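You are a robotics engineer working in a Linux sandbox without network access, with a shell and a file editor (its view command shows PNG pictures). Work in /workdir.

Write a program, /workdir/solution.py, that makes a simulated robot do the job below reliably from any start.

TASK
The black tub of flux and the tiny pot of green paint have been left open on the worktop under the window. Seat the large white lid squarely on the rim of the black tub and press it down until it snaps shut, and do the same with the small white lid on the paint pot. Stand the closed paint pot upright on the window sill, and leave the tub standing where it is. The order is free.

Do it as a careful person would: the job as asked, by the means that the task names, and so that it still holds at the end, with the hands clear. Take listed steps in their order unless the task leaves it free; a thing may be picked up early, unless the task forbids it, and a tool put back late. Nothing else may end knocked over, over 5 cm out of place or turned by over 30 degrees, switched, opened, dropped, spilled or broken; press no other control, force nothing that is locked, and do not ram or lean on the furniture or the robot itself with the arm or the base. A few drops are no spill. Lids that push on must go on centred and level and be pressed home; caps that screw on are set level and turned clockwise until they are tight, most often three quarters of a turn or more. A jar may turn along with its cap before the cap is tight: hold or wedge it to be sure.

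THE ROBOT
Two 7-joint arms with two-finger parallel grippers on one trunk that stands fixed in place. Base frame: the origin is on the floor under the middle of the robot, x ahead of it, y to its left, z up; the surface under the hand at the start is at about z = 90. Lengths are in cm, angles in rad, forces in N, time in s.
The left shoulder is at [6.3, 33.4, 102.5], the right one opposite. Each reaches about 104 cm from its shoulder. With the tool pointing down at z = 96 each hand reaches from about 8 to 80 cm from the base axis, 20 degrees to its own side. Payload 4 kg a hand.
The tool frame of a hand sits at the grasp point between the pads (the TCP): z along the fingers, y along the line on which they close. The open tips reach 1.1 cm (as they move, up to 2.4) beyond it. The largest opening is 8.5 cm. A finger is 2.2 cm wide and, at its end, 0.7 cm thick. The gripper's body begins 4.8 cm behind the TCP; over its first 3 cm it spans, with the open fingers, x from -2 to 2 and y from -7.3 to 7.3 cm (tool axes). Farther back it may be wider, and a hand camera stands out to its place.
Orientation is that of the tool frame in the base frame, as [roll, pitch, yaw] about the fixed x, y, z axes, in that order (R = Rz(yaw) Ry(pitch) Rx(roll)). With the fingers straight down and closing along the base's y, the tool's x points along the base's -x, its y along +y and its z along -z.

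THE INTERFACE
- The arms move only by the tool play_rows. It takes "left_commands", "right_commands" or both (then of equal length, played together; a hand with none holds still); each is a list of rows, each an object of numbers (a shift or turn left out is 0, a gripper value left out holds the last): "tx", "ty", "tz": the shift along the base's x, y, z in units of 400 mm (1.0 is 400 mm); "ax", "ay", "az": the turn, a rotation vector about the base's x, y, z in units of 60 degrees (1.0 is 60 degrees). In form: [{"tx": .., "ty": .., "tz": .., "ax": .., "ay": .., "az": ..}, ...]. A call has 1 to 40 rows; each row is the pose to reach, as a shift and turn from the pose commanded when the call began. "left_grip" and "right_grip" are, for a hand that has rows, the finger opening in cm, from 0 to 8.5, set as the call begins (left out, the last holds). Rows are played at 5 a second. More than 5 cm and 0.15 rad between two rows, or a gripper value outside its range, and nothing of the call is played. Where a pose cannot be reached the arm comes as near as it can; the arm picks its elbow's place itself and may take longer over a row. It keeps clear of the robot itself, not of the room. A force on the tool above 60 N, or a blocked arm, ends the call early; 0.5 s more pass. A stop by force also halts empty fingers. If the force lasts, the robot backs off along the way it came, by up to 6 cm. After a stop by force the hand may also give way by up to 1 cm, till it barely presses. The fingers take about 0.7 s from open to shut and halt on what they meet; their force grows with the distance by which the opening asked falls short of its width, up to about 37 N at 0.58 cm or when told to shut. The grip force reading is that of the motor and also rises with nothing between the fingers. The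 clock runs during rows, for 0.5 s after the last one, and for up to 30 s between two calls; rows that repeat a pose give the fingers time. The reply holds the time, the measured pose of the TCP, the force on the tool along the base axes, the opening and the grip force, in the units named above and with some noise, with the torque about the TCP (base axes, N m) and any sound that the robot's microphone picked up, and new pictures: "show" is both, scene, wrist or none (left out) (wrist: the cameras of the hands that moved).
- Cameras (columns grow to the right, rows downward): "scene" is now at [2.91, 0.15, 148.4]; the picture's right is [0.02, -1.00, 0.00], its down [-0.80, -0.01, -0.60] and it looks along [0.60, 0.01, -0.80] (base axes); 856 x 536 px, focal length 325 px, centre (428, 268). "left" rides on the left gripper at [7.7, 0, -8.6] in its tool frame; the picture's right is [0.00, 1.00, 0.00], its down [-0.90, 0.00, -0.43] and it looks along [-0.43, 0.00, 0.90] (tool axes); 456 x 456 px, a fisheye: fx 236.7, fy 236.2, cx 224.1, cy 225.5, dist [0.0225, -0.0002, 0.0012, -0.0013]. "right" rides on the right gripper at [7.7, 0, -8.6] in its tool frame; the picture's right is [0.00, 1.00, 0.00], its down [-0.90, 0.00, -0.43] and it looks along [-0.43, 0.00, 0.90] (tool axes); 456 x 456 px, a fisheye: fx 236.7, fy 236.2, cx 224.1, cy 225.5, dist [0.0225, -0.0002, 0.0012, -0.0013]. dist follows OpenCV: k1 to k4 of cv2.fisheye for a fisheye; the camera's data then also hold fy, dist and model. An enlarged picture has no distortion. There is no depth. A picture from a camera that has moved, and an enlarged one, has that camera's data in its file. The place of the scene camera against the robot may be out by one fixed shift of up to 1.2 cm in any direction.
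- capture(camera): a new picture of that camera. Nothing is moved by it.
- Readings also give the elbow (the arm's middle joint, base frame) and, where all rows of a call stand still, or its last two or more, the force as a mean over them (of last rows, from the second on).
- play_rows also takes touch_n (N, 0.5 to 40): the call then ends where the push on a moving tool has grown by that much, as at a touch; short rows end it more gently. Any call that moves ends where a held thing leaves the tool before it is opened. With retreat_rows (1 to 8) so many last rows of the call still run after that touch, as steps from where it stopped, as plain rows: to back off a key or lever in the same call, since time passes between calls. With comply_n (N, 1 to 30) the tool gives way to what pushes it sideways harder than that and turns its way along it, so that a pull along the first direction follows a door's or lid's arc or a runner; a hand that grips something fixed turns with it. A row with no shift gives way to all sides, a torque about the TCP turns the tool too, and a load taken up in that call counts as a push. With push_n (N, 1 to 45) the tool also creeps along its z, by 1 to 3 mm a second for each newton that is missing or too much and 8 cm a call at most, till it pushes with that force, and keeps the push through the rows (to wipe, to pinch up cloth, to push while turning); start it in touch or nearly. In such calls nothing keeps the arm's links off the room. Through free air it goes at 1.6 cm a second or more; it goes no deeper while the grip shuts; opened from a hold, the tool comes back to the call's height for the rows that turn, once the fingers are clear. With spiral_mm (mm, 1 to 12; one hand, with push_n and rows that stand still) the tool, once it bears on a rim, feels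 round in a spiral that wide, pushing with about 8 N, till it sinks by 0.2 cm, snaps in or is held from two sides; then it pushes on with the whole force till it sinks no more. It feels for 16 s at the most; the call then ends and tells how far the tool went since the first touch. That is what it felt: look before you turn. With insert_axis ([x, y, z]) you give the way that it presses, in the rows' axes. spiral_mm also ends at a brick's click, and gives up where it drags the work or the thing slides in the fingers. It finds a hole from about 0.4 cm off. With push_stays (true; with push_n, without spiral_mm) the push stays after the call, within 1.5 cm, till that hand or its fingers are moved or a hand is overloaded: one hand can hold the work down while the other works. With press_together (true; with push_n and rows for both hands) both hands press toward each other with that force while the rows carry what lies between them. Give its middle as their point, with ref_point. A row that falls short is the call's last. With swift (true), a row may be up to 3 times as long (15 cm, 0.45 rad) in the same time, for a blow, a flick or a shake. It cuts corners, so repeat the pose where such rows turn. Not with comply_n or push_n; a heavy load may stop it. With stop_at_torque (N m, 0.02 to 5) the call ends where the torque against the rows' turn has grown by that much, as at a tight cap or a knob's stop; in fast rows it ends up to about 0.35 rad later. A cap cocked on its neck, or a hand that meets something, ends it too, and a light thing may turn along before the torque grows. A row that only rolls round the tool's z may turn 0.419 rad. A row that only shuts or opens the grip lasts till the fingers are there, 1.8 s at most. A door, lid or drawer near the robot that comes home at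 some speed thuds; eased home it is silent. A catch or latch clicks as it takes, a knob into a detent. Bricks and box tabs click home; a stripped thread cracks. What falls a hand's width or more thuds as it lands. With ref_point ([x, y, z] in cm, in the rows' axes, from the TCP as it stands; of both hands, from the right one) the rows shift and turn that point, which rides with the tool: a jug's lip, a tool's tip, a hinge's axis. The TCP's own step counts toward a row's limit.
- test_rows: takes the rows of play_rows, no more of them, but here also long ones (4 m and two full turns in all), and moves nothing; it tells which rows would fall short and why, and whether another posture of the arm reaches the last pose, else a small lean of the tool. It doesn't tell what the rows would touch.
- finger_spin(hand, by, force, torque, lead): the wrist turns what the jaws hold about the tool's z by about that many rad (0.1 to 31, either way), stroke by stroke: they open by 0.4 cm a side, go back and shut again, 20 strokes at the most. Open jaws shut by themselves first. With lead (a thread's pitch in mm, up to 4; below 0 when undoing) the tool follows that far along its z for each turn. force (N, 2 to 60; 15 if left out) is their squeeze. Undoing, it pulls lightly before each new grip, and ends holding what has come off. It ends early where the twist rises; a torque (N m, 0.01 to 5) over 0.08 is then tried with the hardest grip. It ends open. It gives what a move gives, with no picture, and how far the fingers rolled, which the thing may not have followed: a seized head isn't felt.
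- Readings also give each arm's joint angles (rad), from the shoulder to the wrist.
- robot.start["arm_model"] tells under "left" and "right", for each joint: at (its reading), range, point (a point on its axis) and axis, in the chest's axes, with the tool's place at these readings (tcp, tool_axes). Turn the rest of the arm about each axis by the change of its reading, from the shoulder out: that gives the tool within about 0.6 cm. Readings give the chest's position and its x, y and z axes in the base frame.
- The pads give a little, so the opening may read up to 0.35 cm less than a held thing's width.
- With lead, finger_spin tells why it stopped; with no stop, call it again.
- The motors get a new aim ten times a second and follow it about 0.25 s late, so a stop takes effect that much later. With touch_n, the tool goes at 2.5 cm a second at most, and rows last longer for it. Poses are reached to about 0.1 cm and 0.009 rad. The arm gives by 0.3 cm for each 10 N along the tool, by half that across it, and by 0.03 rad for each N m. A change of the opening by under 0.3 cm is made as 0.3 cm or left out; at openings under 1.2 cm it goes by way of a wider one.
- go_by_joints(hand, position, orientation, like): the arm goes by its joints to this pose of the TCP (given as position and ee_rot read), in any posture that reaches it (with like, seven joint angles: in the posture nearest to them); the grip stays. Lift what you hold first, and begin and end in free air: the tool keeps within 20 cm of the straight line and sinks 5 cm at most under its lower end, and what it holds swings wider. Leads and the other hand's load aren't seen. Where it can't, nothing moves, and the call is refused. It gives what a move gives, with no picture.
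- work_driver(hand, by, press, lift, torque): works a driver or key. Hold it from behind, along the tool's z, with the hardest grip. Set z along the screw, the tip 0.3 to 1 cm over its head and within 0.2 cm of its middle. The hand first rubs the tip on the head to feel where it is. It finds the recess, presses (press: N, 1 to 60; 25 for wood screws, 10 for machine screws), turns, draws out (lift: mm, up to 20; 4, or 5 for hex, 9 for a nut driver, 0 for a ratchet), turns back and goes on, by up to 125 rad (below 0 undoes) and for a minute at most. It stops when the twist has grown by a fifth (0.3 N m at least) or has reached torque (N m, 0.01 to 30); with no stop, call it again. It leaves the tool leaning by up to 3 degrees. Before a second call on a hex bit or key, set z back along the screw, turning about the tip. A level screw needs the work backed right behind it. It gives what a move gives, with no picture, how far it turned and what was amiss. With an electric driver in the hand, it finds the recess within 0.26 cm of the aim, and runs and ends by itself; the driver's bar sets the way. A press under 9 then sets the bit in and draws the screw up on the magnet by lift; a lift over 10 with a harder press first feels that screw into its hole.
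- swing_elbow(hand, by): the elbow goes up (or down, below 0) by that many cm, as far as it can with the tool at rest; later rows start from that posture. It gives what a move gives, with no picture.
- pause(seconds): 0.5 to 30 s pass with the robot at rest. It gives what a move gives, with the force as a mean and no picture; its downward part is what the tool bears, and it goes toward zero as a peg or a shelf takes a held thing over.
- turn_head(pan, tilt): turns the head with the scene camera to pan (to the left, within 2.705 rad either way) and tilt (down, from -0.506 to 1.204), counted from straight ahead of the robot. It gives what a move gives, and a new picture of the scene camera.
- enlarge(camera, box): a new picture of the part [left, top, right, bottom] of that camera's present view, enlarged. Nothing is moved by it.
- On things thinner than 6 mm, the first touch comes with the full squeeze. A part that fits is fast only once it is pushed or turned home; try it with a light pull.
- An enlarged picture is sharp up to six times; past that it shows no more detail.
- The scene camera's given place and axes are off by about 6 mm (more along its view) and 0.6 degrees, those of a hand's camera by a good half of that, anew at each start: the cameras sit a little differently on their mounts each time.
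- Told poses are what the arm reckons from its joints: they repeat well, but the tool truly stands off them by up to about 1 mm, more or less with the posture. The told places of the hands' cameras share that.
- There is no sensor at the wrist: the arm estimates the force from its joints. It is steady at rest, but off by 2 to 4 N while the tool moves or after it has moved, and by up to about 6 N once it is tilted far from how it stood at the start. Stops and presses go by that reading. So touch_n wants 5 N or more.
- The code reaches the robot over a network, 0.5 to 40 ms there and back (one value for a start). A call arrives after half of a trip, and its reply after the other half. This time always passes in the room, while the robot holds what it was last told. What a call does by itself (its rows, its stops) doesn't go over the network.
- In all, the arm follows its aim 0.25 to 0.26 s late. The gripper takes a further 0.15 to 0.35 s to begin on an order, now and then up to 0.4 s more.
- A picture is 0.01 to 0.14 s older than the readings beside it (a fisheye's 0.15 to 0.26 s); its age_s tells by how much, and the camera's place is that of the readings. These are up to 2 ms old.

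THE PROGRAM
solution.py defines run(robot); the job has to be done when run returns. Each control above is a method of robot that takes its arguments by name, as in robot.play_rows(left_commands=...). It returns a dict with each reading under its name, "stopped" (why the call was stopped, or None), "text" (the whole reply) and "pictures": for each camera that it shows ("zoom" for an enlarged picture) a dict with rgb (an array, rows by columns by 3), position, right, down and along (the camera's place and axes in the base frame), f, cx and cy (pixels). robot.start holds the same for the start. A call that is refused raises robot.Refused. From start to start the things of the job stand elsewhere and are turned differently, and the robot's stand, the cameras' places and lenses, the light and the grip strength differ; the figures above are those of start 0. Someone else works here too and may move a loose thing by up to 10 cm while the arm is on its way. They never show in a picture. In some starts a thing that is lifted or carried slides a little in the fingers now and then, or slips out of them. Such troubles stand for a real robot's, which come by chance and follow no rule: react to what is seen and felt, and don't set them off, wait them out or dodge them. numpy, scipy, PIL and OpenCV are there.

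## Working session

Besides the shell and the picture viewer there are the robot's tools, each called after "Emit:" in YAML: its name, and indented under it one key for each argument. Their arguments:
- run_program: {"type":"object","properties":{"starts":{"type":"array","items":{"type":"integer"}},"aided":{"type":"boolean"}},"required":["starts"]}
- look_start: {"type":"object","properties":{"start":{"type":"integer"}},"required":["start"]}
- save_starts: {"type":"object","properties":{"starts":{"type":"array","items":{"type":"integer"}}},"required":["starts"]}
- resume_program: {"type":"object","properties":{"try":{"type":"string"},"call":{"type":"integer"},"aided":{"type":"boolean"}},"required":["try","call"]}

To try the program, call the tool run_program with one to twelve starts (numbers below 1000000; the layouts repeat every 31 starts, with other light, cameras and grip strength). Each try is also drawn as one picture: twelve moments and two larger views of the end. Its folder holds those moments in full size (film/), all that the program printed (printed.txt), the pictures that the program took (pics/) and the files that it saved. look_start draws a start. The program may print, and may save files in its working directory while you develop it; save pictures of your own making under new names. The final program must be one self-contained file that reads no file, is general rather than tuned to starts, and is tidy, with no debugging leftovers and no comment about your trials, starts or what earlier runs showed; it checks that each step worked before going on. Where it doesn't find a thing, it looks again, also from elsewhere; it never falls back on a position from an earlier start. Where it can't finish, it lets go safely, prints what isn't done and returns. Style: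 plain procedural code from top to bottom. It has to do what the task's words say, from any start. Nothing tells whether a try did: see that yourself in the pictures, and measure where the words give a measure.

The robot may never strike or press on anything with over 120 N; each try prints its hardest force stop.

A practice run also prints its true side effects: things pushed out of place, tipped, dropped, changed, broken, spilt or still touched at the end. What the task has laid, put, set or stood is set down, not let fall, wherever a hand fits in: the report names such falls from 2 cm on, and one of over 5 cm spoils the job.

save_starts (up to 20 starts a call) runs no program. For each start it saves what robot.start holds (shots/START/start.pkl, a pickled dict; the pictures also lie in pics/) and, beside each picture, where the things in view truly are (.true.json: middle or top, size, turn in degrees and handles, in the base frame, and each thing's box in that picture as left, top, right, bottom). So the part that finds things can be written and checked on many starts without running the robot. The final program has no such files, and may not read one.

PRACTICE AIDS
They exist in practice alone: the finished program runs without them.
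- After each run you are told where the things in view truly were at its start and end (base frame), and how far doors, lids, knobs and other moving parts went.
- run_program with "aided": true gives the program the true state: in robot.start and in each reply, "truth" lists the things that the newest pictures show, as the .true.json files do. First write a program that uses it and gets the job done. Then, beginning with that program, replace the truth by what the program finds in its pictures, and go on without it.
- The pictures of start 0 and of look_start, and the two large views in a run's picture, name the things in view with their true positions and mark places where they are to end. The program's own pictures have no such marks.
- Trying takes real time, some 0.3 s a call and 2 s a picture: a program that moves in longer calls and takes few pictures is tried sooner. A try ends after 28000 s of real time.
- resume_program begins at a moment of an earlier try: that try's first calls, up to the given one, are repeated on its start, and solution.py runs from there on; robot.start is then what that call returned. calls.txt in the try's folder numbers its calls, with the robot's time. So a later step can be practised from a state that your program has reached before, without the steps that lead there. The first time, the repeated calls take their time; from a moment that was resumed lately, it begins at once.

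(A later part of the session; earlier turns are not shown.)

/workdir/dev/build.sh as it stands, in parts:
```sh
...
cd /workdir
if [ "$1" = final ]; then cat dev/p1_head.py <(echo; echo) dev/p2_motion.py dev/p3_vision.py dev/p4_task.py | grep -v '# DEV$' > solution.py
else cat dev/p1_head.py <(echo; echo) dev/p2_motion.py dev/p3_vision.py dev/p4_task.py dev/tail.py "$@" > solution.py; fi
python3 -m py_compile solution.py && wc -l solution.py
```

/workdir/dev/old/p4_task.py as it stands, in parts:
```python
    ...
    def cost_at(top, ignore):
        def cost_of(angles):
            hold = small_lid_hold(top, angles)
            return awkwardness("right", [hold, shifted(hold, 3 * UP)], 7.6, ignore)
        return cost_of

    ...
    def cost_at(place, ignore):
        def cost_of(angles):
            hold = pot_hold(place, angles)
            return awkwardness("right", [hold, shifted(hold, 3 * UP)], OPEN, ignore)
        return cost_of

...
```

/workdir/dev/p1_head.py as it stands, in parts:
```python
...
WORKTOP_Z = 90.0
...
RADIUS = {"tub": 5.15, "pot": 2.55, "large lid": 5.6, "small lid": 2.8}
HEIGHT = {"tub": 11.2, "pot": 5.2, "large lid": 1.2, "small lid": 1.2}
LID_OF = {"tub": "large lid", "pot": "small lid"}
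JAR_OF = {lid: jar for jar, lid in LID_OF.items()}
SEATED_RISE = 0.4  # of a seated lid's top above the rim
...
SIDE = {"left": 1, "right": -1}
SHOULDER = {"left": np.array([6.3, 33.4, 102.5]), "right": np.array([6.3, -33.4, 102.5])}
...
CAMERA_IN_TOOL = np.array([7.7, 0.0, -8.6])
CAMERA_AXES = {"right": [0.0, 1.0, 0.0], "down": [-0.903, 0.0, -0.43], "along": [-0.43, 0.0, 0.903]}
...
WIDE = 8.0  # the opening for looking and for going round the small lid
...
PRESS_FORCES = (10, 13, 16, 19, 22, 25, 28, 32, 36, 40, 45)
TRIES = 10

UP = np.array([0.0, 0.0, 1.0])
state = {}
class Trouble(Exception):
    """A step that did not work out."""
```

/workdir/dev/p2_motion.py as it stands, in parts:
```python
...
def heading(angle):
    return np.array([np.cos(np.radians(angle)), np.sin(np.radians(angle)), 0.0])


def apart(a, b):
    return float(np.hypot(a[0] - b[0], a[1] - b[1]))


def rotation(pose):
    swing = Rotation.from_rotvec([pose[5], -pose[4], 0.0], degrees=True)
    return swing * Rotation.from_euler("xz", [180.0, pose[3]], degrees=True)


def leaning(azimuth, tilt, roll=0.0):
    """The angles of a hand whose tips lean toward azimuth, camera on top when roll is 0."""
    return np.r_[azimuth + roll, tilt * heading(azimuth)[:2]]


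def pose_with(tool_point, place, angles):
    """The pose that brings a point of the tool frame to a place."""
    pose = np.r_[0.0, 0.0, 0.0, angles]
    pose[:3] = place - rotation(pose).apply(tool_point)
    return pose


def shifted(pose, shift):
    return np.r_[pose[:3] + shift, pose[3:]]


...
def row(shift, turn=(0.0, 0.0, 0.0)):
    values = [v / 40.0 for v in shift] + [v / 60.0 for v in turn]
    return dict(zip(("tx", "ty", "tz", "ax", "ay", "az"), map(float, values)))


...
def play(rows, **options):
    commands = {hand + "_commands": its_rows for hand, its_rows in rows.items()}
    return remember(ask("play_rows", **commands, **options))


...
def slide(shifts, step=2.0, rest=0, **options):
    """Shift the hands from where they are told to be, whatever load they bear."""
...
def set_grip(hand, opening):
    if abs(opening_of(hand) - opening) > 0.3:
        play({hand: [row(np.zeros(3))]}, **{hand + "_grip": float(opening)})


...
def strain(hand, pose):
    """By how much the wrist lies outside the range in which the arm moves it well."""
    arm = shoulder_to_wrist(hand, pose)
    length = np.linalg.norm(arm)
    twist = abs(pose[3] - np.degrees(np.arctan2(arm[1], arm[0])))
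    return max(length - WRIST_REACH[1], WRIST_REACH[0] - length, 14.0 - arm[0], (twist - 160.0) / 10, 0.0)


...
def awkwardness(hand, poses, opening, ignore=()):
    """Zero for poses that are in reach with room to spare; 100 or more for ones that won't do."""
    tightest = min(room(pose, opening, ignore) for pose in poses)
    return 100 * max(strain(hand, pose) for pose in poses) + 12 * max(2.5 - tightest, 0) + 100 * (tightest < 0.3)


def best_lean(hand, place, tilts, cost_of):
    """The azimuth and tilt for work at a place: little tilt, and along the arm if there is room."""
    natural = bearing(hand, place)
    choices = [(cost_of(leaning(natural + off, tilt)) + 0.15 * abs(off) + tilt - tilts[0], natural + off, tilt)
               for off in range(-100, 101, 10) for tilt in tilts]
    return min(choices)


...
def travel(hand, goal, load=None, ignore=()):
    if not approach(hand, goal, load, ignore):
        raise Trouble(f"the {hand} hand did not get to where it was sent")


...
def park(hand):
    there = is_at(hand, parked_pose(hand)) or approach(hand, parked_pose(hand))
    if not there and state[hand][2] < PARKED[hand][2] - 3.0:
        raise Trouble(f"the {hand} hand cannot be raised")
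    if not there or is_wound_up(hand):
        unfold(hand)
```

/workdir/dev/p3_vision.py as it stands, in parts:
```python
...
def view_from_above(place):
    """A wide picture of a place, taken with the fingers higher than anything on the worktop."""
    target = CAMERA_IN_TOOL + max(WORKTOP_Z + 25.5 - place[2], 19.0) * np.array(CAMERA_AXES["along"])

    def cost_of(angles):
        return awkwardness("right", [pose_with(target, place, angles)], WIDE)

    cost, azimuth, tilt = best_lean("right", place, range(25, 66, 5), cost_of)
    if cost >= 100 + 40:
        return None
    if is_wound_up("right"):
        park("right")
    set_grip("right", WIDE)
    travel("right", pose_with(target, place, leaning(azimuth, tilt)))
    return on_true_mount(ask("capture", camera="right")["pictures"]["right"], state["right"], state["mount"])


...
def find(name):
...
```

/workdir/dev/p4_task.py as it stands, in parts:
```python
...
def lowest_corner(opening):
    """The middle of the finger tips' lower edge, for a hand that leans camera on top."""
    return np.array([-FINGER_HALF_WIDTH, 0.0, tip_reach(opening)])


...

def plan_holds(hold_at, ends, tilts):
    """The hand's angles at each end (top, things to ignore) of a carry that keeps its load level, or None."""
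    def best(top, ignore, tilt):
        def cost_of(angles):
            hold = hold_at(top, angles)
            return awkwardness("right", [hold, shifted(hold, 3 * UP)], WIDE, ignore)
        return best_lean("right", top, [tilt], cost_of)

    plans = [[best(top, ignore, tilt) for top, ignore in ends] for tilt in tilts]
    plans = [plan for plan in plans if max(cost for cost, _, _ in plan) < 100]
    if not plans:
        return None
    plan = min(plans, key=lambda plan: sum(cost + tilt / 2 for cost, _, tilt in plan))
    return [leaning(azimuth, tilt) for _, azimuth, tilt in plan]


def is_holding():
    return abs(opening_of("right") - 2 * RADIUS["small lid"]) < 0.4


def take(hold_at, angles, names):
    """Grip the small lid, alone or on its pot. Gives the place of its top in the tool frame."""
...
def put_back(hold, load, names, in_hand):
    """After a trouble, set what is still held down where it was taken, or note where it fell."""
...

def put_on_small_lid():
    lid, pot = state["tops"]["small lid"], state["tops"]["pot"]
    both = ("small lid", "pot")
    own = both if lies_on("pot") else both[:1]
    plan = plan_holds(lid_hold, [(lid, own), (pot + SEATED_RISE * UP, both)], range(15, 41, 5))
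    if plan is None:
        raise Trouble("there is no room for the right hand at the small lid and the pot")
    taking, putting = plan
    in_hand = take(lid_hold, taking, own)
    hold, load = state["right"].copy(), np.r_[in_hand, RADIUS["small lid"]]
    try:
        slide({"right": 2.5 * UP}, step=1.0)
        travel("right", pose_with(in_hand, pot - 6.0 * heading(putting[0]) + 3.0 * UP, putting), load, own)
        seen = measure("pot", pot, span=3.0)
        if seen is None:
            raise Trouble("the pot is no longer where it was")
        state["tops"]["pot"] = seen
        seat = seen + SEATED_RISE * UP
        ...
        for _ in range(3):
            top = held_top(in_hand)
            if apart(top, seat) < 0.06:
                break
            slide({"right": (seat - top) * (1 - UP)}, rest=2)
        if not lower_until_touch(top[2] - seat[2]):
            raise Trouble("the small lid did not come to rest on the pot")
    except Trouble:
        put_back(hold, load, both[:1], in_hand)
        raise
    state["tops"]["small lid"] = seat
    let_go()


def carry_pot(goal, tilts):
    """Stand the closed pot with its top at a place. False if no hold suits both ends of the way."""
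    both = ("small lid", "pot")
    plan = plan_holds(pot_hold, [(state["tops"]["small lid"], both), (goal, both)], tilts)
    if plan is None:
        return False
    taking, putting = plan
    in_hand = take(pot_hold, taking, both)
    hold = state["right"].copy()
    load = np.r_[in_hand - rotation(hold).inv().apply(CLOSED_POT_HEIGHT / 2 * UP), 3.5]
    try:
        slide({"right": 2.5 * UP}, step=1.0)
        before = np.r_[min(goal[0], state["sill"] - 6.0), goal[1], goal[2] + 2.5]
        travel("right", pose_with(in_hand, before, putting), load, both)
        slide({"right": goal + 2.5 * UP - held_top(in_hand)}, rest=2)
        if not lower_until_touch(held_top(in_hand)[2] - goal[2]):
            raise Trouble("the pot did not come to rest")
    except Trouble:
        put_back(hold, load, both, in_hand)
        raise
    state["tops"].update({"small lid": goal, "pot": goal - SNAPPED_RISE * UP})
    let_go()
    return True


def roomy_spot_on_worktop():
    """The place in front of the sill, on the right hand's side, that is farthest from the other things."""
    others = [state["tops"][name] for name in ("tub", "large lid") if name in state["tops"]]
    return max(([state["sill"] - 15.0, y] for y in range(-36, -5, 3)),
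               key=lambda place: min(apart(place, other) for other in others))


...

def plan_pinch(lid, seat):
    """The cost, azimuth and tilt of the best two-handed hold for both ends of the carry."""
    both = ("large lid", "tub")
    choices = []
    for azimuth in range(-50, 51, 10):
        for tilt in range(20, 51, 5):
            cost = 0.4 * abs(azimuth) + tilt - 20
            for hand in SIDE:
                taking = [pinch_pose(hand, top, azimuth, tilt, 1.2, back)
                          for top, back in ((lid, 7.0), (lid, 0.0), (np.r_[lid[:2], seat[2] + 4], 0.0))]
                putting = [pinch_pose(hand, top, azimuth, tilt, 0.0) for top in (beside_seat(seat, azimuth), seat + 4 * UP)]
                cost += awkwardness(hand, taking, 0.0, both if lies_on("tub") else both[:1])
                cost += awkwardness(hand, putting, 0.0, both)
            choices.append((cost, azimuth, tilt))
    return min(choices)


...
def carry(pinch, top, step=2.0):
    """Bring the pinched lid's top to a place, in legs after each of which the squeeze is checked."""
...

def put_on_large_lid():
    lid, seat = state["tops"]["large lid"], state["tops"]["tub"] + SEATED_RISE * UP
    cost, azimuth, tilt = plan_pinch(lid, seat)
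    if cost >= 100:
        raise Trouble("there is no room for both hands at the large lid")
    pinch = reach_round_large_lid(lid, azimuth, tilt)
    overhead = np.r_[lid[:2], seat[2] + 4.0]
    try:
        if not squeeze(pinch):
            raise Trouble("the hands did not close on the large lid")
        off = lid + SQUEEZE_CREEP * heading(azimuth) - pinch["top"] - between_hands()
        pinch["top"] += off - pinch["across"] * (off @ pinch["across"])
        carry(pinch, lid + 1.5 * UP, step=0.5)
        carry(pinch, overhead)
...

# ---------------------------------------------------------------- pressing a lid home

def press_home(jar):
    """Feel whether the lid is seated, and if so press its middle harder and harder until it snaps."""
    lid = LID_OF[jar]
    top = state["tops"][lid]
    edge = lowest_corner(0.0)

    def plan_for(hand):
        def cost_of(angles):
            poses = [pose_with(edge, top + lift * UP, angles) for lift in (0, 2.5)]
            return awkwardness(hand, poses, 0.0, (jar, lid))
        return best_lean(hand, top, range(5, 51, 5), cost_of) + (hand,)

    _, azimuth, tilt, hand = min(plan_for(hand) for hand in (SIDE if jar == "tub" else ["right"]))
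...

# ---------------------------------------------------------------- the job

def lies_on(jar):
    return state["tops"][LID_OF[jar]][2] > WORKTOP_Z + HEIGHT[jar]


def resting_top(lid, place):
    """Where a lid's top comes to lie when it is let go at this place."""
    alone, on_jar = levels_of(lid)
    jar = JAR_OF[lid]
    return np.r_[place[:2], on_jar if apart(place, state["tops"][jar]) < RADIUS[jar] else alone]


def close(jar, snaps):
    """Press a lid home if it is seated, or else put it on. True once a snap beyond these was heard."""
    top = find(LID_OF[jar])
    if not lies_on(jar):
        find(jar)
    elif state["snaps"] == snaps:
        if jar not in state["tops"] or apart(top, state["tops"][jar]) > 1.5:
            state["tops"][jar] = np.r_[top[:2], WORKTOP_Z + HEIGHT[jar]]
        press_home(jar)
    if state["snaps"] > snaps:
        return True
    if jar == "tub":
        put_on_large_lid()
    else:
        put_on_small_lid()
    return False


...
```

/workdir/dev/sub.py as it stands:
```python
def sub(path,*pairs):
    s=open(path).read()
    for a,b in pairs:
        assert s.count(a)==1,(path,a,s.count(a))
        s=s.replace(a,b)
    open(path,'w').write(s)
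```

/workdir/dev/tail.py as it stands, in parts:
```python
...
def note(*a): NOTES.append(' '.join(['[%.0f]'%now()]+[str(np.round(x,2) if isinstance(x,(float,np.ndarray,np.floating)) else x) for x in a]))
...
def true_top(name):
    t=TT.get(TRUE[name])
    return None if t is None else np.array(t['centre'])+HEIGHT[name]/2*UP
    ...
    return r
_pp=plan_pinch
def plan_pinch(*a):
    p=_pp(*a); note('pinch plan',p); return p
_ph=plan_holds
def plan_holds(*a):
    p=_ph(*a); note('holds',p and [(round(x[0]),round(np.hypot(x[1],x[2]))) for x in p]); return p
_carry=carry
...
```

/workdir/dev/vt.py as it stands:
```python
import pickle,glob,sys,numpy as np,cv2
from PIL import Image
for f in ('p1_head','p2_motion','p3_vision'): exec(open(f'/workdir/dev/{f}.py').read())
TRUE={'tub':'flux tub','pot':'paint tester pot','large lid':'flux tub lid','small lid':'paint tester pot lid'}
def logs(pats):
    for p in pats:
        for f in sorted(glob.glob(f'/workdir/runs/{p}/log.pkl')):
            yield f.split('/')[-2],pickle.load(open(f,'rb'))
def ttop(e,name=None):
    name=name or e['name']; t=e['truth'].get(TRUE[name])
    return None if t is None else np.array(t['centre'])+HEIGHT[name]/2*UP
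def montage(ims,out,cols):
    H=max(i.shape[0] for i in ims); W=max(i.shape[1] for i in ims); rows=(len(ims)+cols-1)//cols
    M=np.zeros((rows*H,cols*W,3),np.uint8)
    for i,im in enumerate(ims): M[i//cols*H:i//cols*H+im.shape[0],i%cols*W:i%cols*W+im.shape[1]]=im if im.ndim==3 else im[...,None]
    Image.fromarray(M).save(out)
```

```bash
cd /workdir/dev; cat > plansim.py <<'EOF'
# offline check that plans exist on the known layouts and on shifted ones
from vt import *
import json,time,collections
exec(open('/workdir/dev/p4_task.py').read())
def layout(s):
    T={}
    for f in glob.glob(f'/workdir/shots/{s}/pics/*.true.json'):
        for t in json.load(open(f))['things']: T[t['name']]=t
    sill=np.array(T['garden window sill']['top'])
    tops={n:np.array(T[TRUE[n]]['centre'])+HEIGHT[n]/2*UP for n in ('tub','pot')}
    tops['large lid']=np.array([sill[0]-37,sill[1]+22.5,91.2]); tops['small lid']=np.array([sill[0]-37,sill[1]-24.5,91.2])
    return sill,tops
def view_cost(place):
    target=CAMERA_IN_TOOL+max(WORKTOP_Z+25.5-place[2],19.0)*np.array(CAMERA_AXES['along'])
    return best_lean('right',place,range(25,66,5),lambda a:awkwardness('right',[pose_with(target,place,a)],WIDE))[0]
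def press_cost(jar):
    lid=LID_OF[jar]; top=state['tops'][lid]; edge=lowest_corner(0.0)
    return min(best_lean(h,top,range(5,51,5),lambda a:awkwardness(h,[pose_with(edge,top+l*UP,a) for l in (0,2.5)],0.0,(jar,lid))) for h in (SIDE if jar=='tub' else ['right']))
def check(sill,tops,only=None):
    state.update(sill=sill[0]-6.4,tops=dict(tops)); bad=[]; T=state['tops']; both=('small lid','pot')
    for n in ([only] if only else tops):
        if view_cost(tops[n])>=140: bad.append('view '+n)
    if only!='large lid':
        if plan_holds(lid_hold,[(T['small lid'],both[:1]),(T['pot']+0.4*UP,both)],range(15,41,5)) is None: bad.append('lid hold')
        T['small lid']=T['pot']+0.4*UP
        if press_cost('pot')[0]>=100: bad.append('press pot')
        ys=np.arange(sill[1]-27,sill[1]+8)
        y=min(ys,key=lambda y:4*max(19-apart([state['sill']+5,y],T['tub']),0)+0.6*apart([state['sill']+5,y],SHOULDER['right'])+0.3*apart([state['sill']+5,y],T['pot']))
        goal=np.array([state['sill']+5.2,y,105.1])
        if plan_holds(pot_hold,[(T['small lid'],both),(goal,both)],range(25,61,5)) is None:
            mid=np.r_[roomy_spot_on_worktop(),95.5]
            if plan_holds(pot_hold,[(T['small lid'],both),(mid,both)],range(5,61,5)) is None: bad.append('pot hold')
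            elif plan_holds(pot_hold,[(mid,both),(goal,both)],range(25,61,5)) is None: bad.append('pot hold 2')
            else: bad.append('(regrip)')
    else: goal=np.array([state['sill']+5.2,sill[1]-20,105.1])
    T['small lid']=goal; T['pot']=goal-0.3*UP
    if only in(None,'tub','large lid'):
        p=plan_pinch(T['large lid'],T['tub']+0.4*UP)
        if p[0]>=100: bad.append('pinch %.0f'%p[0])
        T['large lid']=T['tub']+0.4*UP
        p=press_cost('tub')
        if p[0]>=100: bad.append('press tub')
    return bad
if __name__=='__main__':
  rng=np.random.default_rng(int(sys.argv[2])); N=int(sys.argv[1]); cnt=collections.Counter()
  for i in range(N or 31):
    s=rng.integers(31) if N else i
    sill,tops=layout(s); n=None
    if N:
        n=rng.choice(list(tops))
        while True:
            p=tops[n]+rng.uniform(4,10)*heading(rng.uniform(0,360))
            if p[0]+RADIUS[n]<sill[0]-6.4 and p[0]-RADIUS[n]>sill[0]-60 and all(apart(p,tops[o])>RADIUS[n]+RADIUS[o]+1.0 for o in tops if o!=n): break
        tops[n]=p
    bad=check(sill,tops,n); cnt[n,bool([b for b in bad if b[0]!='('])]+=1
    if bad: print(s,n,bad,'sill',sill[0]-6.4,{k:v[:2].round(1).tolist() for k,v in tops.items()},flush=True)
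  print(cnt)
EOF
(time python3 plansim.py 0 0) 2>&1 | tail -12 & (time timeout 560 python3 plansim.py 200 1) 2>&1 | tail -40; wait
```

```text
Traceback (most recent call last):
  File "/workdir/dev/plansim.py", line 48, in <module>
    sill,tops=layout(s); n=None
              ~~~~~~^^^
  File "/workdir/dev/plansim.py", line 9, in layout
    sill=np.array(T['garden window sill']['top'])
                  ~^^^^^^^^^^^^^^^^^^^^^^
KeyError: 'garden window sill'

real	0m6.089s
user	0m5.852s
sys	0m0.096s
21 large lid ['pinch 160'] sill 76.6 {'tub': [49.2, 4.4], 'pot': [57.5, -22.9], 'large lid': [54.6, 18.0], 'small lid': [46.0, -27.0]}
9 tub ['pinch 143'] sill 81.6 {'tub': [42.3, 13.6], 'pot': [63.9, -7.3], 'large lid': [51.0, 25.0], 'small lid': [51.0, -22.0]}
Traceback (most recent call last):
  File "/workdir/dev/plansim.py", line 48, in <module>
    sill,tops=layout(s); n=None
              ~~~~~~^^^
  File "/workdir/dev/plansim.py", line 9, in layout
    sill=np.array(T['garden window sill']['top'])
                  ~^^^^^^^^^^^^^^^^^^^^^^
KeyError: 'garden window sill'

real	0m19.432s
user	0m19.098s
sys	0m0.110s
```

```bash
cd /workdir/dev; python3 - <<'EOF'
from sub import sub
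sub('plansim.py',("    sill=np.array(T['garden window sill']['top'])\n","""    if 'garden window sill' in T: sill=np.array(T['garden window sill']['top'])
    elif 'paint tester pot lid' in T: sill=np.array(T['paint tester pot lid']['centre'])+[37,24.5,9]
    else: sill=np.array(T['flux tub lid']['centre'])+[37,-22.5,9]
    if 'flux tub' not in T or 'paint tester pot' not in T: return layout((s+1)%31)
"""))
EOF
(time python3 plansim.py 0 0; timeout 500 python3 plansim.py 200 2) 2>&1 | tail -42 >/tmp/o1 & (time timeout 560 python3 plansim.py 200 1) 2>&1 | tail -40; wait; cat /tmp/o1
```

```text
21 large lid ['pinch 160'] sill 76.6 {'tub': [49.2, 4.4], 'pot': [57.5, -22.9], 'large lid': [54.6, 18.0], 'small lid': [46.0, -27.0]}
9 tub ['pinch 143'] sill 81.6 {'tub': [42.3, 13.6], 'pot': [63.9, -7.3], 'large lid': [51.0, 25.0], 'small lid': [51.0, -22.0]}
1 pot ['(regrip)'] sill 81.6 {'tub': [61.6, -4.4], 'pot': [74.4, -1.4], 'large lid': [51.0, 15.0], 'small lid': [51.0, -32.0]}
13 large lid ['pinch 193'] sill 86.6 {'tub': [80.0, -11.8], 'pot': [67.6, -22.8], 'large lid': [48.7, 15.0], 'small lid': [56.0, -32.0]}
21 tub ['pinch 152'] sill 76.6 {'tub': [43.5, 2.9], 'pot': [57.5, -22.9], 'large lid': [46.0, 20.0], 'small lid': [46.0, -27.0]}
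17 tub ['pinch 153'] sill 81.6 {'tub': [47.7, 4.7], 'pot': [65.8, -13.4], 'large lid': [51.0, 20.0], 'small lid': [51.0, -27.0]}
9 tub ['pinch 162'] sill 81.6 {'tub': [44.6, 13.8], 'pot': [63.9, -7.3], 'large lid': [51.0, 25.0], 'small lid': [51.0, -22.0]}
7 large lid ['pinch 216'] sill 76.6 {'tub': [65.6, 16.6], 'pot': [43.6, -1.6], 'large lid': [38.6, 16.2], 'small lid': [46.0, -27.0]}
Counter({(np.str_('pot'), False): 52, (np.str_('small lid'), False): 50, (np.str_('tub'), False): 46, (np.str_('large lid'), False): 45, (np.str_('tub'), True): 4, (np.str_('large lid'), True): 3})

real	0m50.127s
user	0m49.723s
sys	0m0.081s
Counter({(None, False): 31})

real	0m15.603s
user	0m15.400s
sys	0m0.044s
13 tub ['pinch 123'] sill 86.6 {'tub': [79.0, -19.3], 'pot': [67.6, -22.8], 'large lid': [56.0, 15.0], 'small lid': [56.0, -32.0]}
23 large lid ['pinch 181'] sill 81.6 {'tub': [72.2, 8.6], 'pot': [72.4, -11.4], 'large lid': [43.7, 24.9], 'small lid': [51.0, -27.0]}
21 tub ['pinch 172'] sill 76.6 {'tub': [45.4, 7.5], 'pot': [57.5, -22.9], 'large lid': [46.0, 20.0], 'small lid': [46.0, -27.0]}
9 tub ['pinch 154'] sill 81.6 {'tub': [50.2, 9.9], 'pot': [63.9, -7.3], 'large lid': [51.0, 25.0], 'small lid': [51.0, -22.0]}
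15 large lid ['pinch 203'] sill 86.6 {'tub': [76.3, 16.4], 'pot': [70.9, -7.5], 'large lid': [51.1, 24.0], 'small lid': [56.0, -27.0]}
22 large lid ['pinch 168'] sill 81.6 {'tub': [56.4, 4.2], 'pot': [53.9, -12.4], 'large lid': [57.6, 16.2], 'small lid': [51.0, -27.0]}
15 tub ['pinch 181'] sill 86.6 {'tub': [78.5, 23.6], 'pot': [70.9, -7.5], 'large lid': [56.0, 20.0], 'small lid': [56.0, -27.0]}
17 large lid ['pinch 172'] sill 81.6 {'tub': [53.4, 5.9], 'pot': [65.8, -13.4], 'large lid': [55.5, 18.3], 'small lid': [51.0, -27.0]}
13 large lid ['pinch 220'] sill 86.6 {'tub': [80.0, -11.8], 'pot': [67.6, -22.8], 'large lid': [48.8, 20.6], 'small lid': [56.0, -32.0]}
Counter({(np.str_('large lid'), False): 55, (np.str_('pot'), False): 48, (np.str_('tub'), False): 47, (np.str_('small lid'), False): 41, (np.str_('large lid'), True): 5, (np.str_('tub'), True): 4})
```

```bash
cd /workdir; PYTHONPATH=dev python3 - <<'EOF'
from sub import sub
s=open('dev/p4_task.py').read()
# planning gives a cost
a=s.index('def plan_holds'); b=s.index('def is_holding')
s=s[:a]+'''def plan_holds(hold_at, ends, tilts):
    """The cost, and the hand's angles at each end (top, things to ignore), of a carry that keeps its load level."""
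    def best(top, ignore, tilt):
        def cost_of(angles):
            hold = hold_at(top, angles)
            return awkwardness("right", [hold, shifted(hold, 3 * UP)], WIDE, ignore)
        return best_lean("right", top, [tilt], cost_of)

    def cost_of_plan(plan):
        costs = [cost for cost, _, _ in plan]
        return sum(costs) + plan[0][2] if max(costs) < TOO_AWKWARD else np.inf

    plan = min(([best(top, ignore, tilt) for top, ignore in ends] for tilt in tilts), key=cost_of_plan)
    return cost_of_plan(plan), *(leaning(azimuth, tilt) for _, azimuth, tilt in plan)


'''+s[b:]
# fingertip section
a=s.index('# ---------------------------------------------------------------- pressing a lid home'); b=s.index('# ---------------------------------------------------------------- the job')
s=s[:a]+'''# ---------------------------------------------------------------- under a finger tip

def touch_middle(lid, places):
    """Set the tip of a shut hand that reaches all these places on a lid. Gives the hand and the tip's height."""
    top, edge = state["tops"][lid], lowest_corner(0.0)
    ignore = (lid, JAR_OF[lid]) if lies_on(JAR_OF[lid]) else (lid,)

    def plan_for(hand):
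        def cost_of(angles):
            poses = [pose_with(edge, place + lift * UP, angles) for place in places for lift in (0, 2.5)]
            return awkwardness(hand, poses, 0.0, ignore)
        return best_lean(hand, top, range(5, 51, 5), cost_of) + (hand,)

    cost, azimuth, tilt, hand = min(plan_for(hand) for hand in (SIDE if lid == "large lid" else ["right"]))
    if cost >= TOO_AWKWARD:
        raise Trouble(f"there is no room for a hand over the {lid}")
    if hand == "left":
        park("right")
    set_grip(hand, 0.0)
    travel(hand, pose_with(edge, top + 2.5 * UP, leaning(azimuth, tilt)))
    if slide({hand: -3.2 * UP}, step=0.3, touch_n=6):
        raise Trouble(f"the {lid} is no longer where it was")
    note("touch", lid, hand, azimuth, tilt)  # DEV
    return hand, (state[hand][:3] + rotation(state[hand]).apply(edge))[2]


def press_home(jar):
    """Feel whether the lid is seated, and if so press its middle harder and harder until it snaps."""
    lid = LID_OF[jar]
    hand, height = touch_middle(lid, [state["tops"][lid]])
    snaps, force = state["snaps"], 0
    if abs(height - state["tops"][jar][2] - SEATED_RISE) < 0.25:
        for force in PRESS_FORCES:
            stopped = play({hand: [row(np.zeros(3))] * 6}, push_n=force, insert_axis=[0, 0, -1])["stopped"]
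            if stopped or state["snaps"] > snaps:
                break
    else:
        state["tops"][lid] = np.r_[state["tops"][lid][:2], height]
    note("press", lid, hand, 0, np.hypot(*state[hand][4:]).round(), True, height, force, state["snaps"] > snaps)  # DEV
    slide({hand: (3.0 + force / 10) * UP}, step=0.6)
    park("left")


def make_room(lid, cost_at):
    """Slide a lid over the worktop, clear of the other things, to a place from which it can be carried."""
    top = state["tops"][lid]

    def is_clear(goal):
        return 36.0 < goal[0] < state["sill"] - RADIUS[lid] - 2.0 and all(
            apart(place, other) > min(apart(top, other), RADIUS[lid] + RADIUS[name] + 1.0) - 0.01
            for name, other in state["tops"].items() if name != lid for place in np.linspace(top, goal, 11))

    goals = [top + distance * heading(angle) for distance in (6.0, 12.0) for angle in range(0, 360, 45)]
    costs = [cost_at(goal) + apart(goal, top) if is_clear(goal) else np.inf for goal in goals]
    if lies_on(JAR_OF[lid]) or min(costs) == np.inf:
        raise Trouble(f"there is no room to take the {lid}")
    goal = goals[int(np.argmin(costs))]
    hand, _ = touch_middle(lid, [top, goal])
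    slide({hand: goal - top}, step=0.5, push_n=6, insert_axis=[0, 0, -1])
    state["tops"][lid] = goal
    slide({hand: 4.0 * UP}, step=0.6)
    park("left")


'''+s[b:]
open('dev/p4_task.py','w').write(s)
sub('dev/p4_task.py',
('''def put_on_small_lid():
    lid, pot = state["tops"]["small lid"], state["tops"]["pot"]
    both = ("small lid", "pot")
    own = both if lies_on("pot") else both[:1]
    plan = plan_holds(lid_hold, [(lid, own), (pot + SEATED_RISE * UP, both)], range(15, 41, 5))
    if plan is None:
        raise Trouble("there is no room for the right hand at the small lid and the pot")
    taking, putting = plan
    in_hand = take(lid_hold, taking, own)
''','''def plan_small_lid(lid):
    """The cost of carrying the small lid from this place to the pot, and the hand's angles at both ends."""
    ends = [(lid, taken_with("pot")), (state["tops"]["pot"] + SEATED_RISE * UP, ("small lid", "pot"))]
    return plan_holds(lid_hold, ends, range(15, 51, 5))


def put_on_small_lid(taking, putting):
    pot, own = state["tops"]["pot"], taken_with("pot")
    in_hand = take(lid_hold, taking, own)
'''),
('put_back(hold, load, both[:1], in_hand)','put_back(hold, load, ("small lid",), in_hand)'),
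('''    plan = plan_holds(pot_hold, [(state["tops"]["small lid"], both), (goal, both)], tilts)
    if plan is None:
        return False
    taking, putting = plan
''','''    cost, taking, putting = plan_holds(pot_hold, [(state["tops"]["small lid"], both), (goal, both)], tilts)
    if cost == np.inf:
        return False
'''),
('''def plan_pinch(lid, seat):
    """The cost, azimuth and tilt of the best two-handed hold for both ends of the carry."""
    both = ("large lid", "tub")
    choices = []
    for azimuth in range(-50, 51, 10):
        for tilt in range(20, 51, 5):
            cost = 0.4 * abs(azimuth) + tilt - 20
''','''def plan_large_lid(lid):
    """The cost of carrying the large lid from this place to the tub, and the azimuth and tilt of the pinch."""
    seat = state["tops"]["tub"] + SEATED_RISE * UP
    choices = []
    for azimuth in range(-50, 51, 10):
        for tilt in range(20, 56, 5):
            costs = []
'''),
('''                cost += awkwardness(hand, taking, 0.0, both if lies_on("tub") else both[:1])
                cost += awkwardness(hand, putting, 0.0, both)
            choices.append((cost, azimuth, tilt))
''','''                costs += [awkwardness(hand, taking, 0.0, taken_with("tub")),
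                          awkwardness(hand, putting, 0.0, ("large lid", "tub"))]
            cost = sum(costs) + 0.4 * abs(azimuth) + tilt if max(costs) < TOO_AWKWARD else np.inf
            choices.append((cost, azimuth, tilt))
'''),
('''def put_on_large_lid():
    lid, seat = state["tops"]["large lid"], state["tops"]["tub"] + SEATED_RISE * UP
    cost, azimuth, tilt = plan_pinch(lid, seat)
    if cost >= 100:
        raise Trouble("there is no room for both hands at the large lid")
''','''def put_on_large_lid(azimuth, tilt):
    lid, seat = state["tops"]["large lid"], state["tops"]["tub"] + SEATED_RISE * UP
'''),
('''    ignore = (lid, JAR_OF[lid]) if lies_on(JAR_OF[lid]) else (lid,)
''',''),
('return awkwardness(hand, poses, 0.0, ignore)','return awkwardness(hand, poses, 0.0, taken_with(JAR_OF[lid]))'),
('''def resting_top(lid, place):''','''def taken_with(jar):
    """The things that a hand may come close to when it goes for this jar's lid."""
    return (LID_OF[jar], jar) if lies_on(jar) else (LID_OF[jar],)


def resting_top(lid, place):'''),
('''    if jar == "tub":
        put_on_large_lid()
    else:
        put_on_small_lid()
    return False
''','''    plan, put_on = (plan_large_lid, put_on_large_lid) if jar == "tub" else (plan_small_lid, put_on_small_lid)
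    cost, *hold = plan(state["tops"][lid])
    note("plan", lid, cost, hold)  # DEV
    if cost < np.inf:
        put_on(*hold)
    else:
        make_room(lid, lambda place: plan(place)[0])
    return False
'''),
('''    top = find(LID_OF[jar])
    if not lies_on(jar):''','''    lid = LID_OF[jar]
    top = find(lid)
    if not lies_on(jar):'''),
)
sub('dev/p1_head.py',('TRIES = 10\n','TOO_AWKWARD = 100.0\nTRIES = 10\n'))
sub('dev/p2_motion.py',('''    """Zero for poses that are in reach with room to spare; 100 or more for ones that won't do."""''','''    """Zero for poses that are in reach with room to spare, TOO_AWKWARD or more for ones that won't do."""'''),
('''    return 100 * max(strain(hand, pose) for pose in poses) + 12 * max(2.5 - tightest, 0) + 100 * (tightest < 0.3)''',
 '''    overreach = max(strain(hand, pose) for pose in poses)
    return 12 * max(2.5 - tightest, 0) + TOO_AWKWARD * (overreach + (tightest < 0.3))'''))
sub('dev/p3_vision.py',('if cost >= 100 + 40:','if cost >= 1.4 * TOO_AWKWARD:'))
sub('dev/tail.py',('''_pp=plan_pinch
def plan_pinch(*a):
    p=_pp(*a); note('pinch plan',p); return p
''','''_pl=put_on_large_lid
def put_on_large_lid(*a):
    note('pinch plan',(0,)+a); return _pl(*a)
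'''),("note('holds',p and [(round(x[0]),round(np.hypot(x[1],x[2]))) for x in p])","note('holds',None if p[0]==np.inf else round(p[0]),[(round(x[0]),round(np.hypot(x[1],x[2]))) for x in p[1:]])"))
sub('dev/plansim.py',
("if plan_holds(lid_hold,[(T['small lid'],both[:1]),(T['pot']+0.4*UP,both)],range(15,41,5)) is None: bad","if plan_small_lid(T['small lid'])[0]==np.inf: bad"),
("[(T['small lid'],both),(goal,both)],range(25,61,5)) is None","[(T['small lid'],both),(goal,both)],range(25,61,5))[0]==np.inf"),
("range(5,61,5)) is None","range(5,61,5))[0]==np.inf"),("[(mid,both),(goal,both)],range(25,61,5)) is None","[(mid,both),(goal,both)],range(25,61,5))[0]==np.inf"),
("""p=plan_pinch(T['large lid'],T['tub']+0.4*UP)
        if p[0]>=100: bad.append('pinch %.0f'%p[0])""","""p=plan_large_lid(T['large lid'])
        if p[0]==np.inf:
            try: make_room('large lid',lambda g:plan_large_lid(g)[0])
            except Trouble as t: bad.append(str(t))
            except KeyError: bad.append('(drag)')"""))
EOF
cat > dev/x_drag.py <<'EOF'
_close=close; FORCED=set()
def close(jar,snaps):
    lid=LID_OF[jar]
    if jar not in FORCED:
        FORCED.add(jar); find(lid); find(jar)
        plan=plan_large_lid if jar=='tub' else plan_small_lid
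        start=state['tops'][lid].copy()
        make_room(lid,lambda p:plan(p)[0]-2*apart(p,start))
        note('DRAGGED',lid,start,'goal',state['tops'][lid],'true',true_top(lid)); return False
    return _close(jar,snaps)
_cp=carry_pot
def carry_pot(goal,tilts):
    if 'regrip' not in FORCED: FORCED.add('regrip'); return False
    return _cp(goal,tilts)
EOF
dev/build.sh dev/x_drag.py; cd dev; (timeout 500 python3 plansim.py 200 2) 2>&1 | tail -22 >/tmp/o1 & (timeout 560 python3 plansim.py 200 1) 2>&1 | tail -20; wait; cat /tmp/o1
```

```text
1142 solution.py
21 large lid ['(drag)'] sill 76.6 {'tub': [49.2, 4.4], 'pot': [57.5, -22.9], 'large lid': [54.6, 18.0], 'small lid': [46.0, -27.0]}
1 pot ['(regrip)'] sill 81.6 {'tub': [61.6, -4.4], 'pot': [74.4, -1.4], 'large lid': [51.0, 15.0], 'small lid': [51.0, -32.0]}
13 large lid ['(drag)'] sill 86.6 {'tub': [80.0, -11.8], 'pot': [67.6, -22.8], 'large lid': [48.7, 15.0], 'small lid': [56.0, -32.0]}
21 tub ['(drag)'] sill 76.6 {'tub': [43.5, 2.9], 'pot': [57.5, -22.9], 'large lid': [46.0, 20.0], 'small lid': [46.0, -27.0]}
17 tub ['(drag)'] sill 81.6 {'tub': [47.7, 4.7], 'pot': [65.8, -13.4], 'large lid': [51.0, 20.0], 'small lid': [51.0, -27.0]}
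9 tub ['(drag)'] sill 81.6 {'tub': [44.6, 13.8], 'pot': [63.9, -7.3], 'large lid': [51.0, 25.0], 'small lid': [51.0, -22.0]}
7 large lid ['(drag)'] sill 76.6 {'tub': [65.6, 16.6], 'pot': [43.6, -1.6], 'large lid': [38.6, 16.2], 'small lid': [46.0, -27.0]}
Counter({(np.str_('pot'), False): 52, (np.str_('small lid'), False): 50, (np.str_('tub'), False): 50, (np.str_('large lid'), False): 48})
23 large lid ['(drag)'] sill 81.6 {'tub': [72.2, 8.6], 'pot': [72.4, -11.4], 'large lid': [43.7, 24.9], 'small lid': [51.0, -27.0]}
21 tub ['(drag)'] sill 76.6 {'tub': [45.4, 7.5], 'pot': [57.5, -22.9], 'large lid': [46.0, 20.0], 'small lid': [46.0, -27.0]}
9 tub ['(drag)'] sill 81.6 {'tub': [50.2, 9.9], 'pot': [63.9, -7.3], 'large lid': [51.0, 25.0], 'small lid': [51.0, -22.0]}
15 large lid ['(drag)'] sill 86.6 {'tub': [76.3, 16.4], 'pot': [70.9, -7.5], 'large lid': [51.1, 24.0], 'small lid': [56.0, -27.0]}
22 large lid ['(drag)'] sill 81.6 {'tub': [56.4, 4.2], 'pot': [53.9, -12.4], 'large lid': [57.6, 16.2], 'small lid': [51.0, -27.0]}
17 large lid ['(drag)'] sill 81.6 {'tub': [53.4, 5.9], 'pot': [65.8, -13.4], 'large lid': [55.5, 18.3], 'small lid': [51.0, -27.0]}
13 large lid ['(drag)'] sill 86.6 {'tub': [80.0, -11.8], 'pot': [67.6, -22.8], 'large lid': [48.8, 20.6], 'small lid': [56.0, -32.0]}
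Counter({(np.str_('large lid'), False): 60, (np.str_('tub'), False): 51, (np.str_('pot'), False): 48, (np.str_('small lid'), False): 41})
```

Emit:
run_program:
  starts: [125,126,21]
  aided: true

```text
start 125: the program ran to its end; ended at 421 s after 282 calls; force stops 0; side effects: none; picture: runs/023_start125/film.png
truly, at the start (base frame, cm): flux tub middle [61.6, -4.4, 95.6], turned 144.0 degrees; paint tester pot middle [75.7, -6.8, 92.6], turned 106.0 degrees; garden window sill top [88.0, -7.5, 99.6], turned -90.0 degrees; paint tester pot lid middle [51.0, -32.0, 90.6], turned -90.0 degrees; flux tub lid middle [51.0, 15.0, 90.6], turned -90.0 degrees
truly, at the end (base frame, cm): flux tub middle [61.1, -4.6, 95.6], turned 147.0 degrees; paint tester pot middle [87.0, -25.7, 102.2], turned 79.0 degrees; garden window sill top [88.0, -7.5, 99.6], turned -90.0 degrees; mug middle [39.4, 56.7, 94.5], turned 110.0 degrees; masking tape middle [87.8, -46.0, 101.9], turned -90.0 degrees; flux tub lid middle [61.1, -4.6, 100.9], turned -94.0 degrees; crumpled rag middle [89.1, 41.8, 117.4]; wipes box middle [87.8, 39.0, 107.1], turned -90.0 degrees
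Done: close the paint pot
Done: stand the pot on the sill
Done: close the flux tub

start 126: the program ran to its end; ended at 342 s after 227 calls; force stops 0; side effects: none; picture: runs/023_start126/film.png
truly, at the start (base frame, cm): flux tub middle [64.0, 11.6, 95.6], turned -129.0 degrees; paint tester pot middle [55.6, -11.9, 92.6], turned 164.0 degrees; garden window sill top [83.0, -2.5, 99.6], turned -90.0 degrees; mug middle [34.4, 61.7, 94.5], turned 110.0 degrees; paint tester pot lid middle [46.0, -27.0, 90.6], turned -90.0 degrees
truly, at the end (base frame, cm): flux tub middle [63.8, 11.5, 95.6], turned -129.0 degrees; paint tester pot middle [81.9, -21.8, 102.2], turned 148.0 degrees; garden window sill top [83.0, -2.5, 99.6], turned -90.0 degrees; mug middle [34.4, 61.7, 94.5], turned 110.0 degrees; wipes box middle [82.8, 44.0, 107.1], turned -90.0 degrees; crumpled rag middle [84.1, 46.8, 117.4]; masking tape middle [82.8, -41.0, 101.9], turned -90.0 degrees; paint tester pot lid middle [81.9, -21.8, 104.5], turned -67.0 degrees
Trying again: the right hand was stopped: stopped in row 9 (right hand): the held thing left the tool; the commanded pose is now the measured one.
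Done: close the paint pot
Done: stand the pot on the sill
Done: close the flux tub

start 21: the program ran to its end; ended at 314 s after 210 calls; force stops 0; side effects: none; picture: runs/023_start21/film.png
truly, at the start (base frame, cm): flux tub middle [49.2, 4.4, 95.6], turned 97.0 degrees; paint tester pot middle [57.5, -22.9, 92.6], turned -127.0 degrees; garden window sill top [83.0, -2.5, 99.6], turned -90.0 degrees; paint tester pot lid middle [46.0, -27.0, 90.6], turned -90.0 degrees; flux tub lid middle [46.0, 20.0, 90.6], turned -90.0 degrees
truly, at the end (base frame, cm): flux tub middle [49.0, 4.4, 95.6], turned 97.0 degrees; paint tester pot middle [82.0, -23.2, 102.2], turned -130.0 degrees; garden window sill top [83.0, -2.5, 99.6], turned -90.0 degrees; mug middle [34.4, 61.7, 94.5], turned 110.0 degrees; wipes box middle [82.8, 44.0, 107.1], turned -90.0 degrees; crumpled rag middle [84.1, 46.8, 117.4]; masking tape middle [82.8, -41.0, 101.9], turned -90.0 degrees; paint tester pot lid middle [82.0, -23.2, 104.5], turned -73.0 degrees
Done: close the paint pot
Done: stand the pot on the sill
Done: close the flux tub
```

```bash
cd /workdir; python3 dev/stats.py '023_*' | cut -c1-200 | head -14; grep -h DRAGGED runs/023_*/notes.txt
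```

```text
023_start125 s:r t21.0 h95.71 F16 | 
     [135] TRUTH MOVED paint tester pot [66.7, -35.7, 95.0] [66.7, -35.7, 92.6] 0
     | 
     [155] TRUTH MOVED paint tester pot [66.7, -35.7, 92.6] [66.7, -36.0, 92.6] 0
     | pinch(0,0,20) | seat [-0.2 -0.1  0.7] tilt 5 | UNFOLD | l:r t5.0 h101.99 F0 NOSNAP | pinch(0,0,20) | seat [ 0.  -0.1  0.4] tilt 2 | l:r t5.0 h102.0 F0 NOSNAP | pinch(0,0,20) | seat [0.1 0.  0.6
023_start126 SLIP[95] | s:r t5.0 h95.57 F22 | 
     [166] TRUTH MOVED paint tester pot [61.5, -35.9, 95.1] [61.5, -35.8, 92.6] 1
     | pinch(0,0,25) | seat [0.  0.  0.4] tilt 0 | UNFOLD | l:l t6.0 h101.57 F19
023_start21 s:r t5.0 h95.48 F22 | 
     [140] TRUTH MOVED paint tester pot [61.7, -36.1, 95.3] [61.8, -36.1, 92.6] 0
     | pinch(0,-10,20) | seat [-0.2  0.1  0.4] tilt 0 | l:l t6.0 h101.57 F45 NOSNAP
joints min [-2.98 -0.78 -2.16  0.45 -0.68  0.42 -2.18 -0.69 -0.4  -0.84  0.46 -0.18  0.22 -2.93]
joints max [0.83 0.78 0.4  2.26 0.42 1.87 0.83 1.23 0.93 0.33 2.33 0.47 1.85 1.44]
tub {'span': 1.0}                          n=  9 score min 0.95 med 0.97  err mean [ 0.06 -0.08  0.  ] rms [0.23 0.19 0.  ] max [0.47 0.25 0.  ]
[73] DRAGGED small lid [ 51.01 -32.24  91.2 ] goal [ 63.01 -32.24  91.2 ] true [ 62.5 -32.1  91.2]
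[208] DRAGGED large lid [51.19 14.83 91.2 ] goal [42.71  6.35 91.2 ] true [42.9  6.8 91.2]
[72] DRAGGED small lid [ 45.83 -27.06  91.2 ] goal [ 37.35 -35.54  91.2 ] true [ 37.9 -35.2  91.2]
[240] DRAGGED large lid [46.03 19.86 91.2 ] goal [46.03  7.86 91.2 ] true [46.   8.5 91.2]
[69] DRAGGED small lid [ 45.93 -26.96  91.2 ] goal [ 37.44 -35.44  91.2 ] true [ 37.9 -35.2  91.2]
[212] DRAGGED large lid [45.86 20.07 91.2 ] goal [37.37 11.59 91.2 ] true [37.8 11.7 91.2]
```

```bash
cd /workdir; grep -v spot runs/023_start125/notes.txt | awk '/mount/||/DRAGGED large/{f=1} /mount/{print;f=0} f' | cut -c1-175; echo; grep -v spot runs/023_start21/notes.txt | tail -12 | cut -c1-175
```

```text
[51] mount [-0.43 -0.07  0.31  0.24 -0.22 -0.27]
[208] DRAGGED large lid [51.19 14.83 91.2 ] goal [42.71  6.35 91.2 ] true [42.9  6.8 91.2]
[215] measure large lid {'span': 1.0} score 0.97 seen [43.05  6.64 91.2 ] -near [ 0.04 -0.11  0.  ] ERR [ 0.15 -0.16  0.  ] tilt 0
[218] measure tub {'span': 1.0} score 0.97 seen [ 61.7   -4.64 101.2 ] -near [0.05 0.02 0.  ] ERR [ 0.1  -0.24  0.  ] tilt 0
[218] plan large lid 20.0 [0, 20]
[218] pinch plan (0, 0, 20)
[231] measure large lid {'least': 0.22} score 0.47 seen [42.96  6.7  91.2 ] -near [-0.08  0.07  0.  ] ERR [ 0.06 -0.1   0.  ] tilt 0
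[246] carry [43.05  6.64 92.7 ] true-believed [-0.24  0.06  0.01] true lid-tub [-18.8  11.1  -8.6] tilt 1
[255] measure tub {'span': 3.0, 'least': 0.4} score 0.75 seen [ 61.65  -4.6  101.2 ] -near [-0.05  0.04  0.  ] ERR [ 0.05 -0.2   0.  ] tilt 0
[260] carry [ 61.67  -4.62 103.  ] true-believed [-0.3   0.05 -0.03] true lid-tub [-0.2 -0.2  1.8] tilt 1
[263] carry [ 61.67  -4.62 101.5 ] true-believed [-0.23  0.11  0.01] true lid-tub [-0.2 -0.1  0.7] tilt 5
[270] UNFOLD left [-2.957, -0.243, -2.122, 1.415, -0.394, 1.421, 0.826]
[283] measure large lid {'span': 1.0} score 0.95 seen [ 61.38  -4.67 101.6 ] -near [-0.05 -0.07  0.  ] ERR [ 0.28 -0.17 -0.3 ] tilt 5
[290] touch large lid right 27.55 5
[290] press large lid right 0 5.0 True 101.99 0 False
[292] plan large lid 20.0 [0, 20]
[292] pinch plan (0, 0, 20)
[301] measure large lid {'least': 0.22} score 0.44 seen [ 61.3   -4.37 101.99] -near [-0.08  0.3   0.  ] ERR [0.2  0.13 0.09] tilt 5
[318] carry [ 61.38  -4.67 103.49] true-believed [-0.25  0.08 -0.09] true lid-tub [-0.1 -0.2  2.1] tilt 5
[321] measure tub {'span': 3.0, 'least': 0.4} score 0.72 seen [ 61.41  -4.59 101.2 ] -near [-0.27  0.03  0.  ] ERR [ 0.11 -0.19  0.  ] tilt 0
[326] carry [ 61.41  -4.59 103.  ] true-believed [-0.33  0.07 -0.11] true lid-tub [-0.2 -0.1  1.7] tilt 6
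[330] carry [ 61.41  -4.59 101.5 ] true-believed [-0.34  0.07 -0.17] true lid-tub [ 0.  -0.1  0.4] tilt 2
[344] measure large lid {'span': 1.0} score 0.96 seen [ 61.37  -4.82 101.6 ] -near [-0.06 -0.05  0.  ] ERR [ 0.07 -0.12 -0.3 ] tilt 6
[351] touch large lid right 27.43 5
[351] press large lid right 0 5.0 True 102.0 0 False
[352] plan large lid 20.0 [0, 20]
[352] pinch plan (0, 0, 20)
[362] measure large lid {'least': 0.22} score 0.48 seen [ 61.27  -5.13 102.  ] -near [-0.1  -0.31  0.  ] ERR [-0.03 -0.43  0.1 ] tilt 6
[379] carry [ 61.37  -4.82 103.5 ] true-believed [-0.13  0.05 -0.04] true lid-tub [ 0.1 -0.3  2.2] tilt 6
[382] measure tub {'span': 3.0, 'least': 0.4} score 0.72 seen [ 61.26  -4.63 101.2 ] -near [-0.15 -0.05  0.  ] ERR [ 0.06 -0.13  0.  ] tilt 0
[385] carry [ 61.26  -4.63 103.  ] true-believed [-0.08  0.02 -0.04] true lid-tub [ 0.  -0.1  1.7] tilt 5
[389] carry [ 61.26  -4.63 101.5 ] true-believed [-0.07 -0.   -0.04] true lid-tub [0.1 0.  0.6] tilt 3
[402] measure large lid {'span': 1.0} score 0.95 seen [ 61.19  -4.83 101.6 ] -near [ 0.02 -0.04  0.  ] ERR [ 0.19 -0.23  0.  ] tilt 0
[410] touch large lid right 27.49 5
[413] ['heard: snap'] [ 62.   -4.4 104.1  27.9   4.8   2.6]
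[415] press large lid right 0 6.0 True 101.68 16 True
[421] joints [-2.96 -0.78 -2.12  0.95 -0.68  0.6  -1.97 -0.65 -0.07 -0.69  0.46 -0.1   0.22 -2.58] [0.83 0.61 0.4  2.09 0.32 1.61 0.83 0.92 0.93 0.2  2.21 0.47 1.85 1.3 ]

[221] plan large lid 24.0 [-10, 20]
[221] pinch plan (0, -10, 20)
[234] measure large lid {'least': 0.22} score 0.52 seen [37.71 11.59 91.2 ] -near [ 0.01 -0.19  0.  ] ERR [-0.09 -0.11  0.  ] tilt 0
[248] carry [37.7  11.79 92.7 ] true-believed [0.01 0.   0.02] true lid-tub [-11.5   7.3  -8.6] tilt 1
[255] measure tub {'span': 3.0, 'least': 0.4} score 0.75 seen [ 49.09   4.42 101.2 ] -near [ 0.02 -0.07  0.  ] ERR [-0.11  0.02  0.  ] tilt 0
[258] carry [ 49.08   4.46 103.  ] true-believed [-0.02  0.08  0.03] true lid-tub [-0.2  0.1  1.8] tilt 0
[262] carry [ 49.08   4.46 101.5 ] true-believed [-0.08  0.04 -0.03] true lid-tub [-0.2  0.1  0.4] tilt 0
[276] measure large lid {'span': 1.0} score 0.91 seen [ 48.83   4.6  101.6 ] -near [ 0.15 -0.06  0.  ] ERR [-0.07  0.1   0.  ] tilt 0
[285] ['heard: snap'] [ 46.  -44.  114.    0.3  14.8  -0.2]
[288] touch large lid left -34.1 5
[307] press large lid left 0 6.0 True 101.57 45 False
[314] joints [-0.94 -0.24 -0.78  0.95 -0.15  0.45 -2.18 -0.69 -0.39 -0.84  0.58 -0.18  0.26 -2.93] [0.23 0.56 0.04 2.26 0.42 1.68 0.56 1.23 0.78 0.31 2.32 0.36 1.43 1.43]
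```

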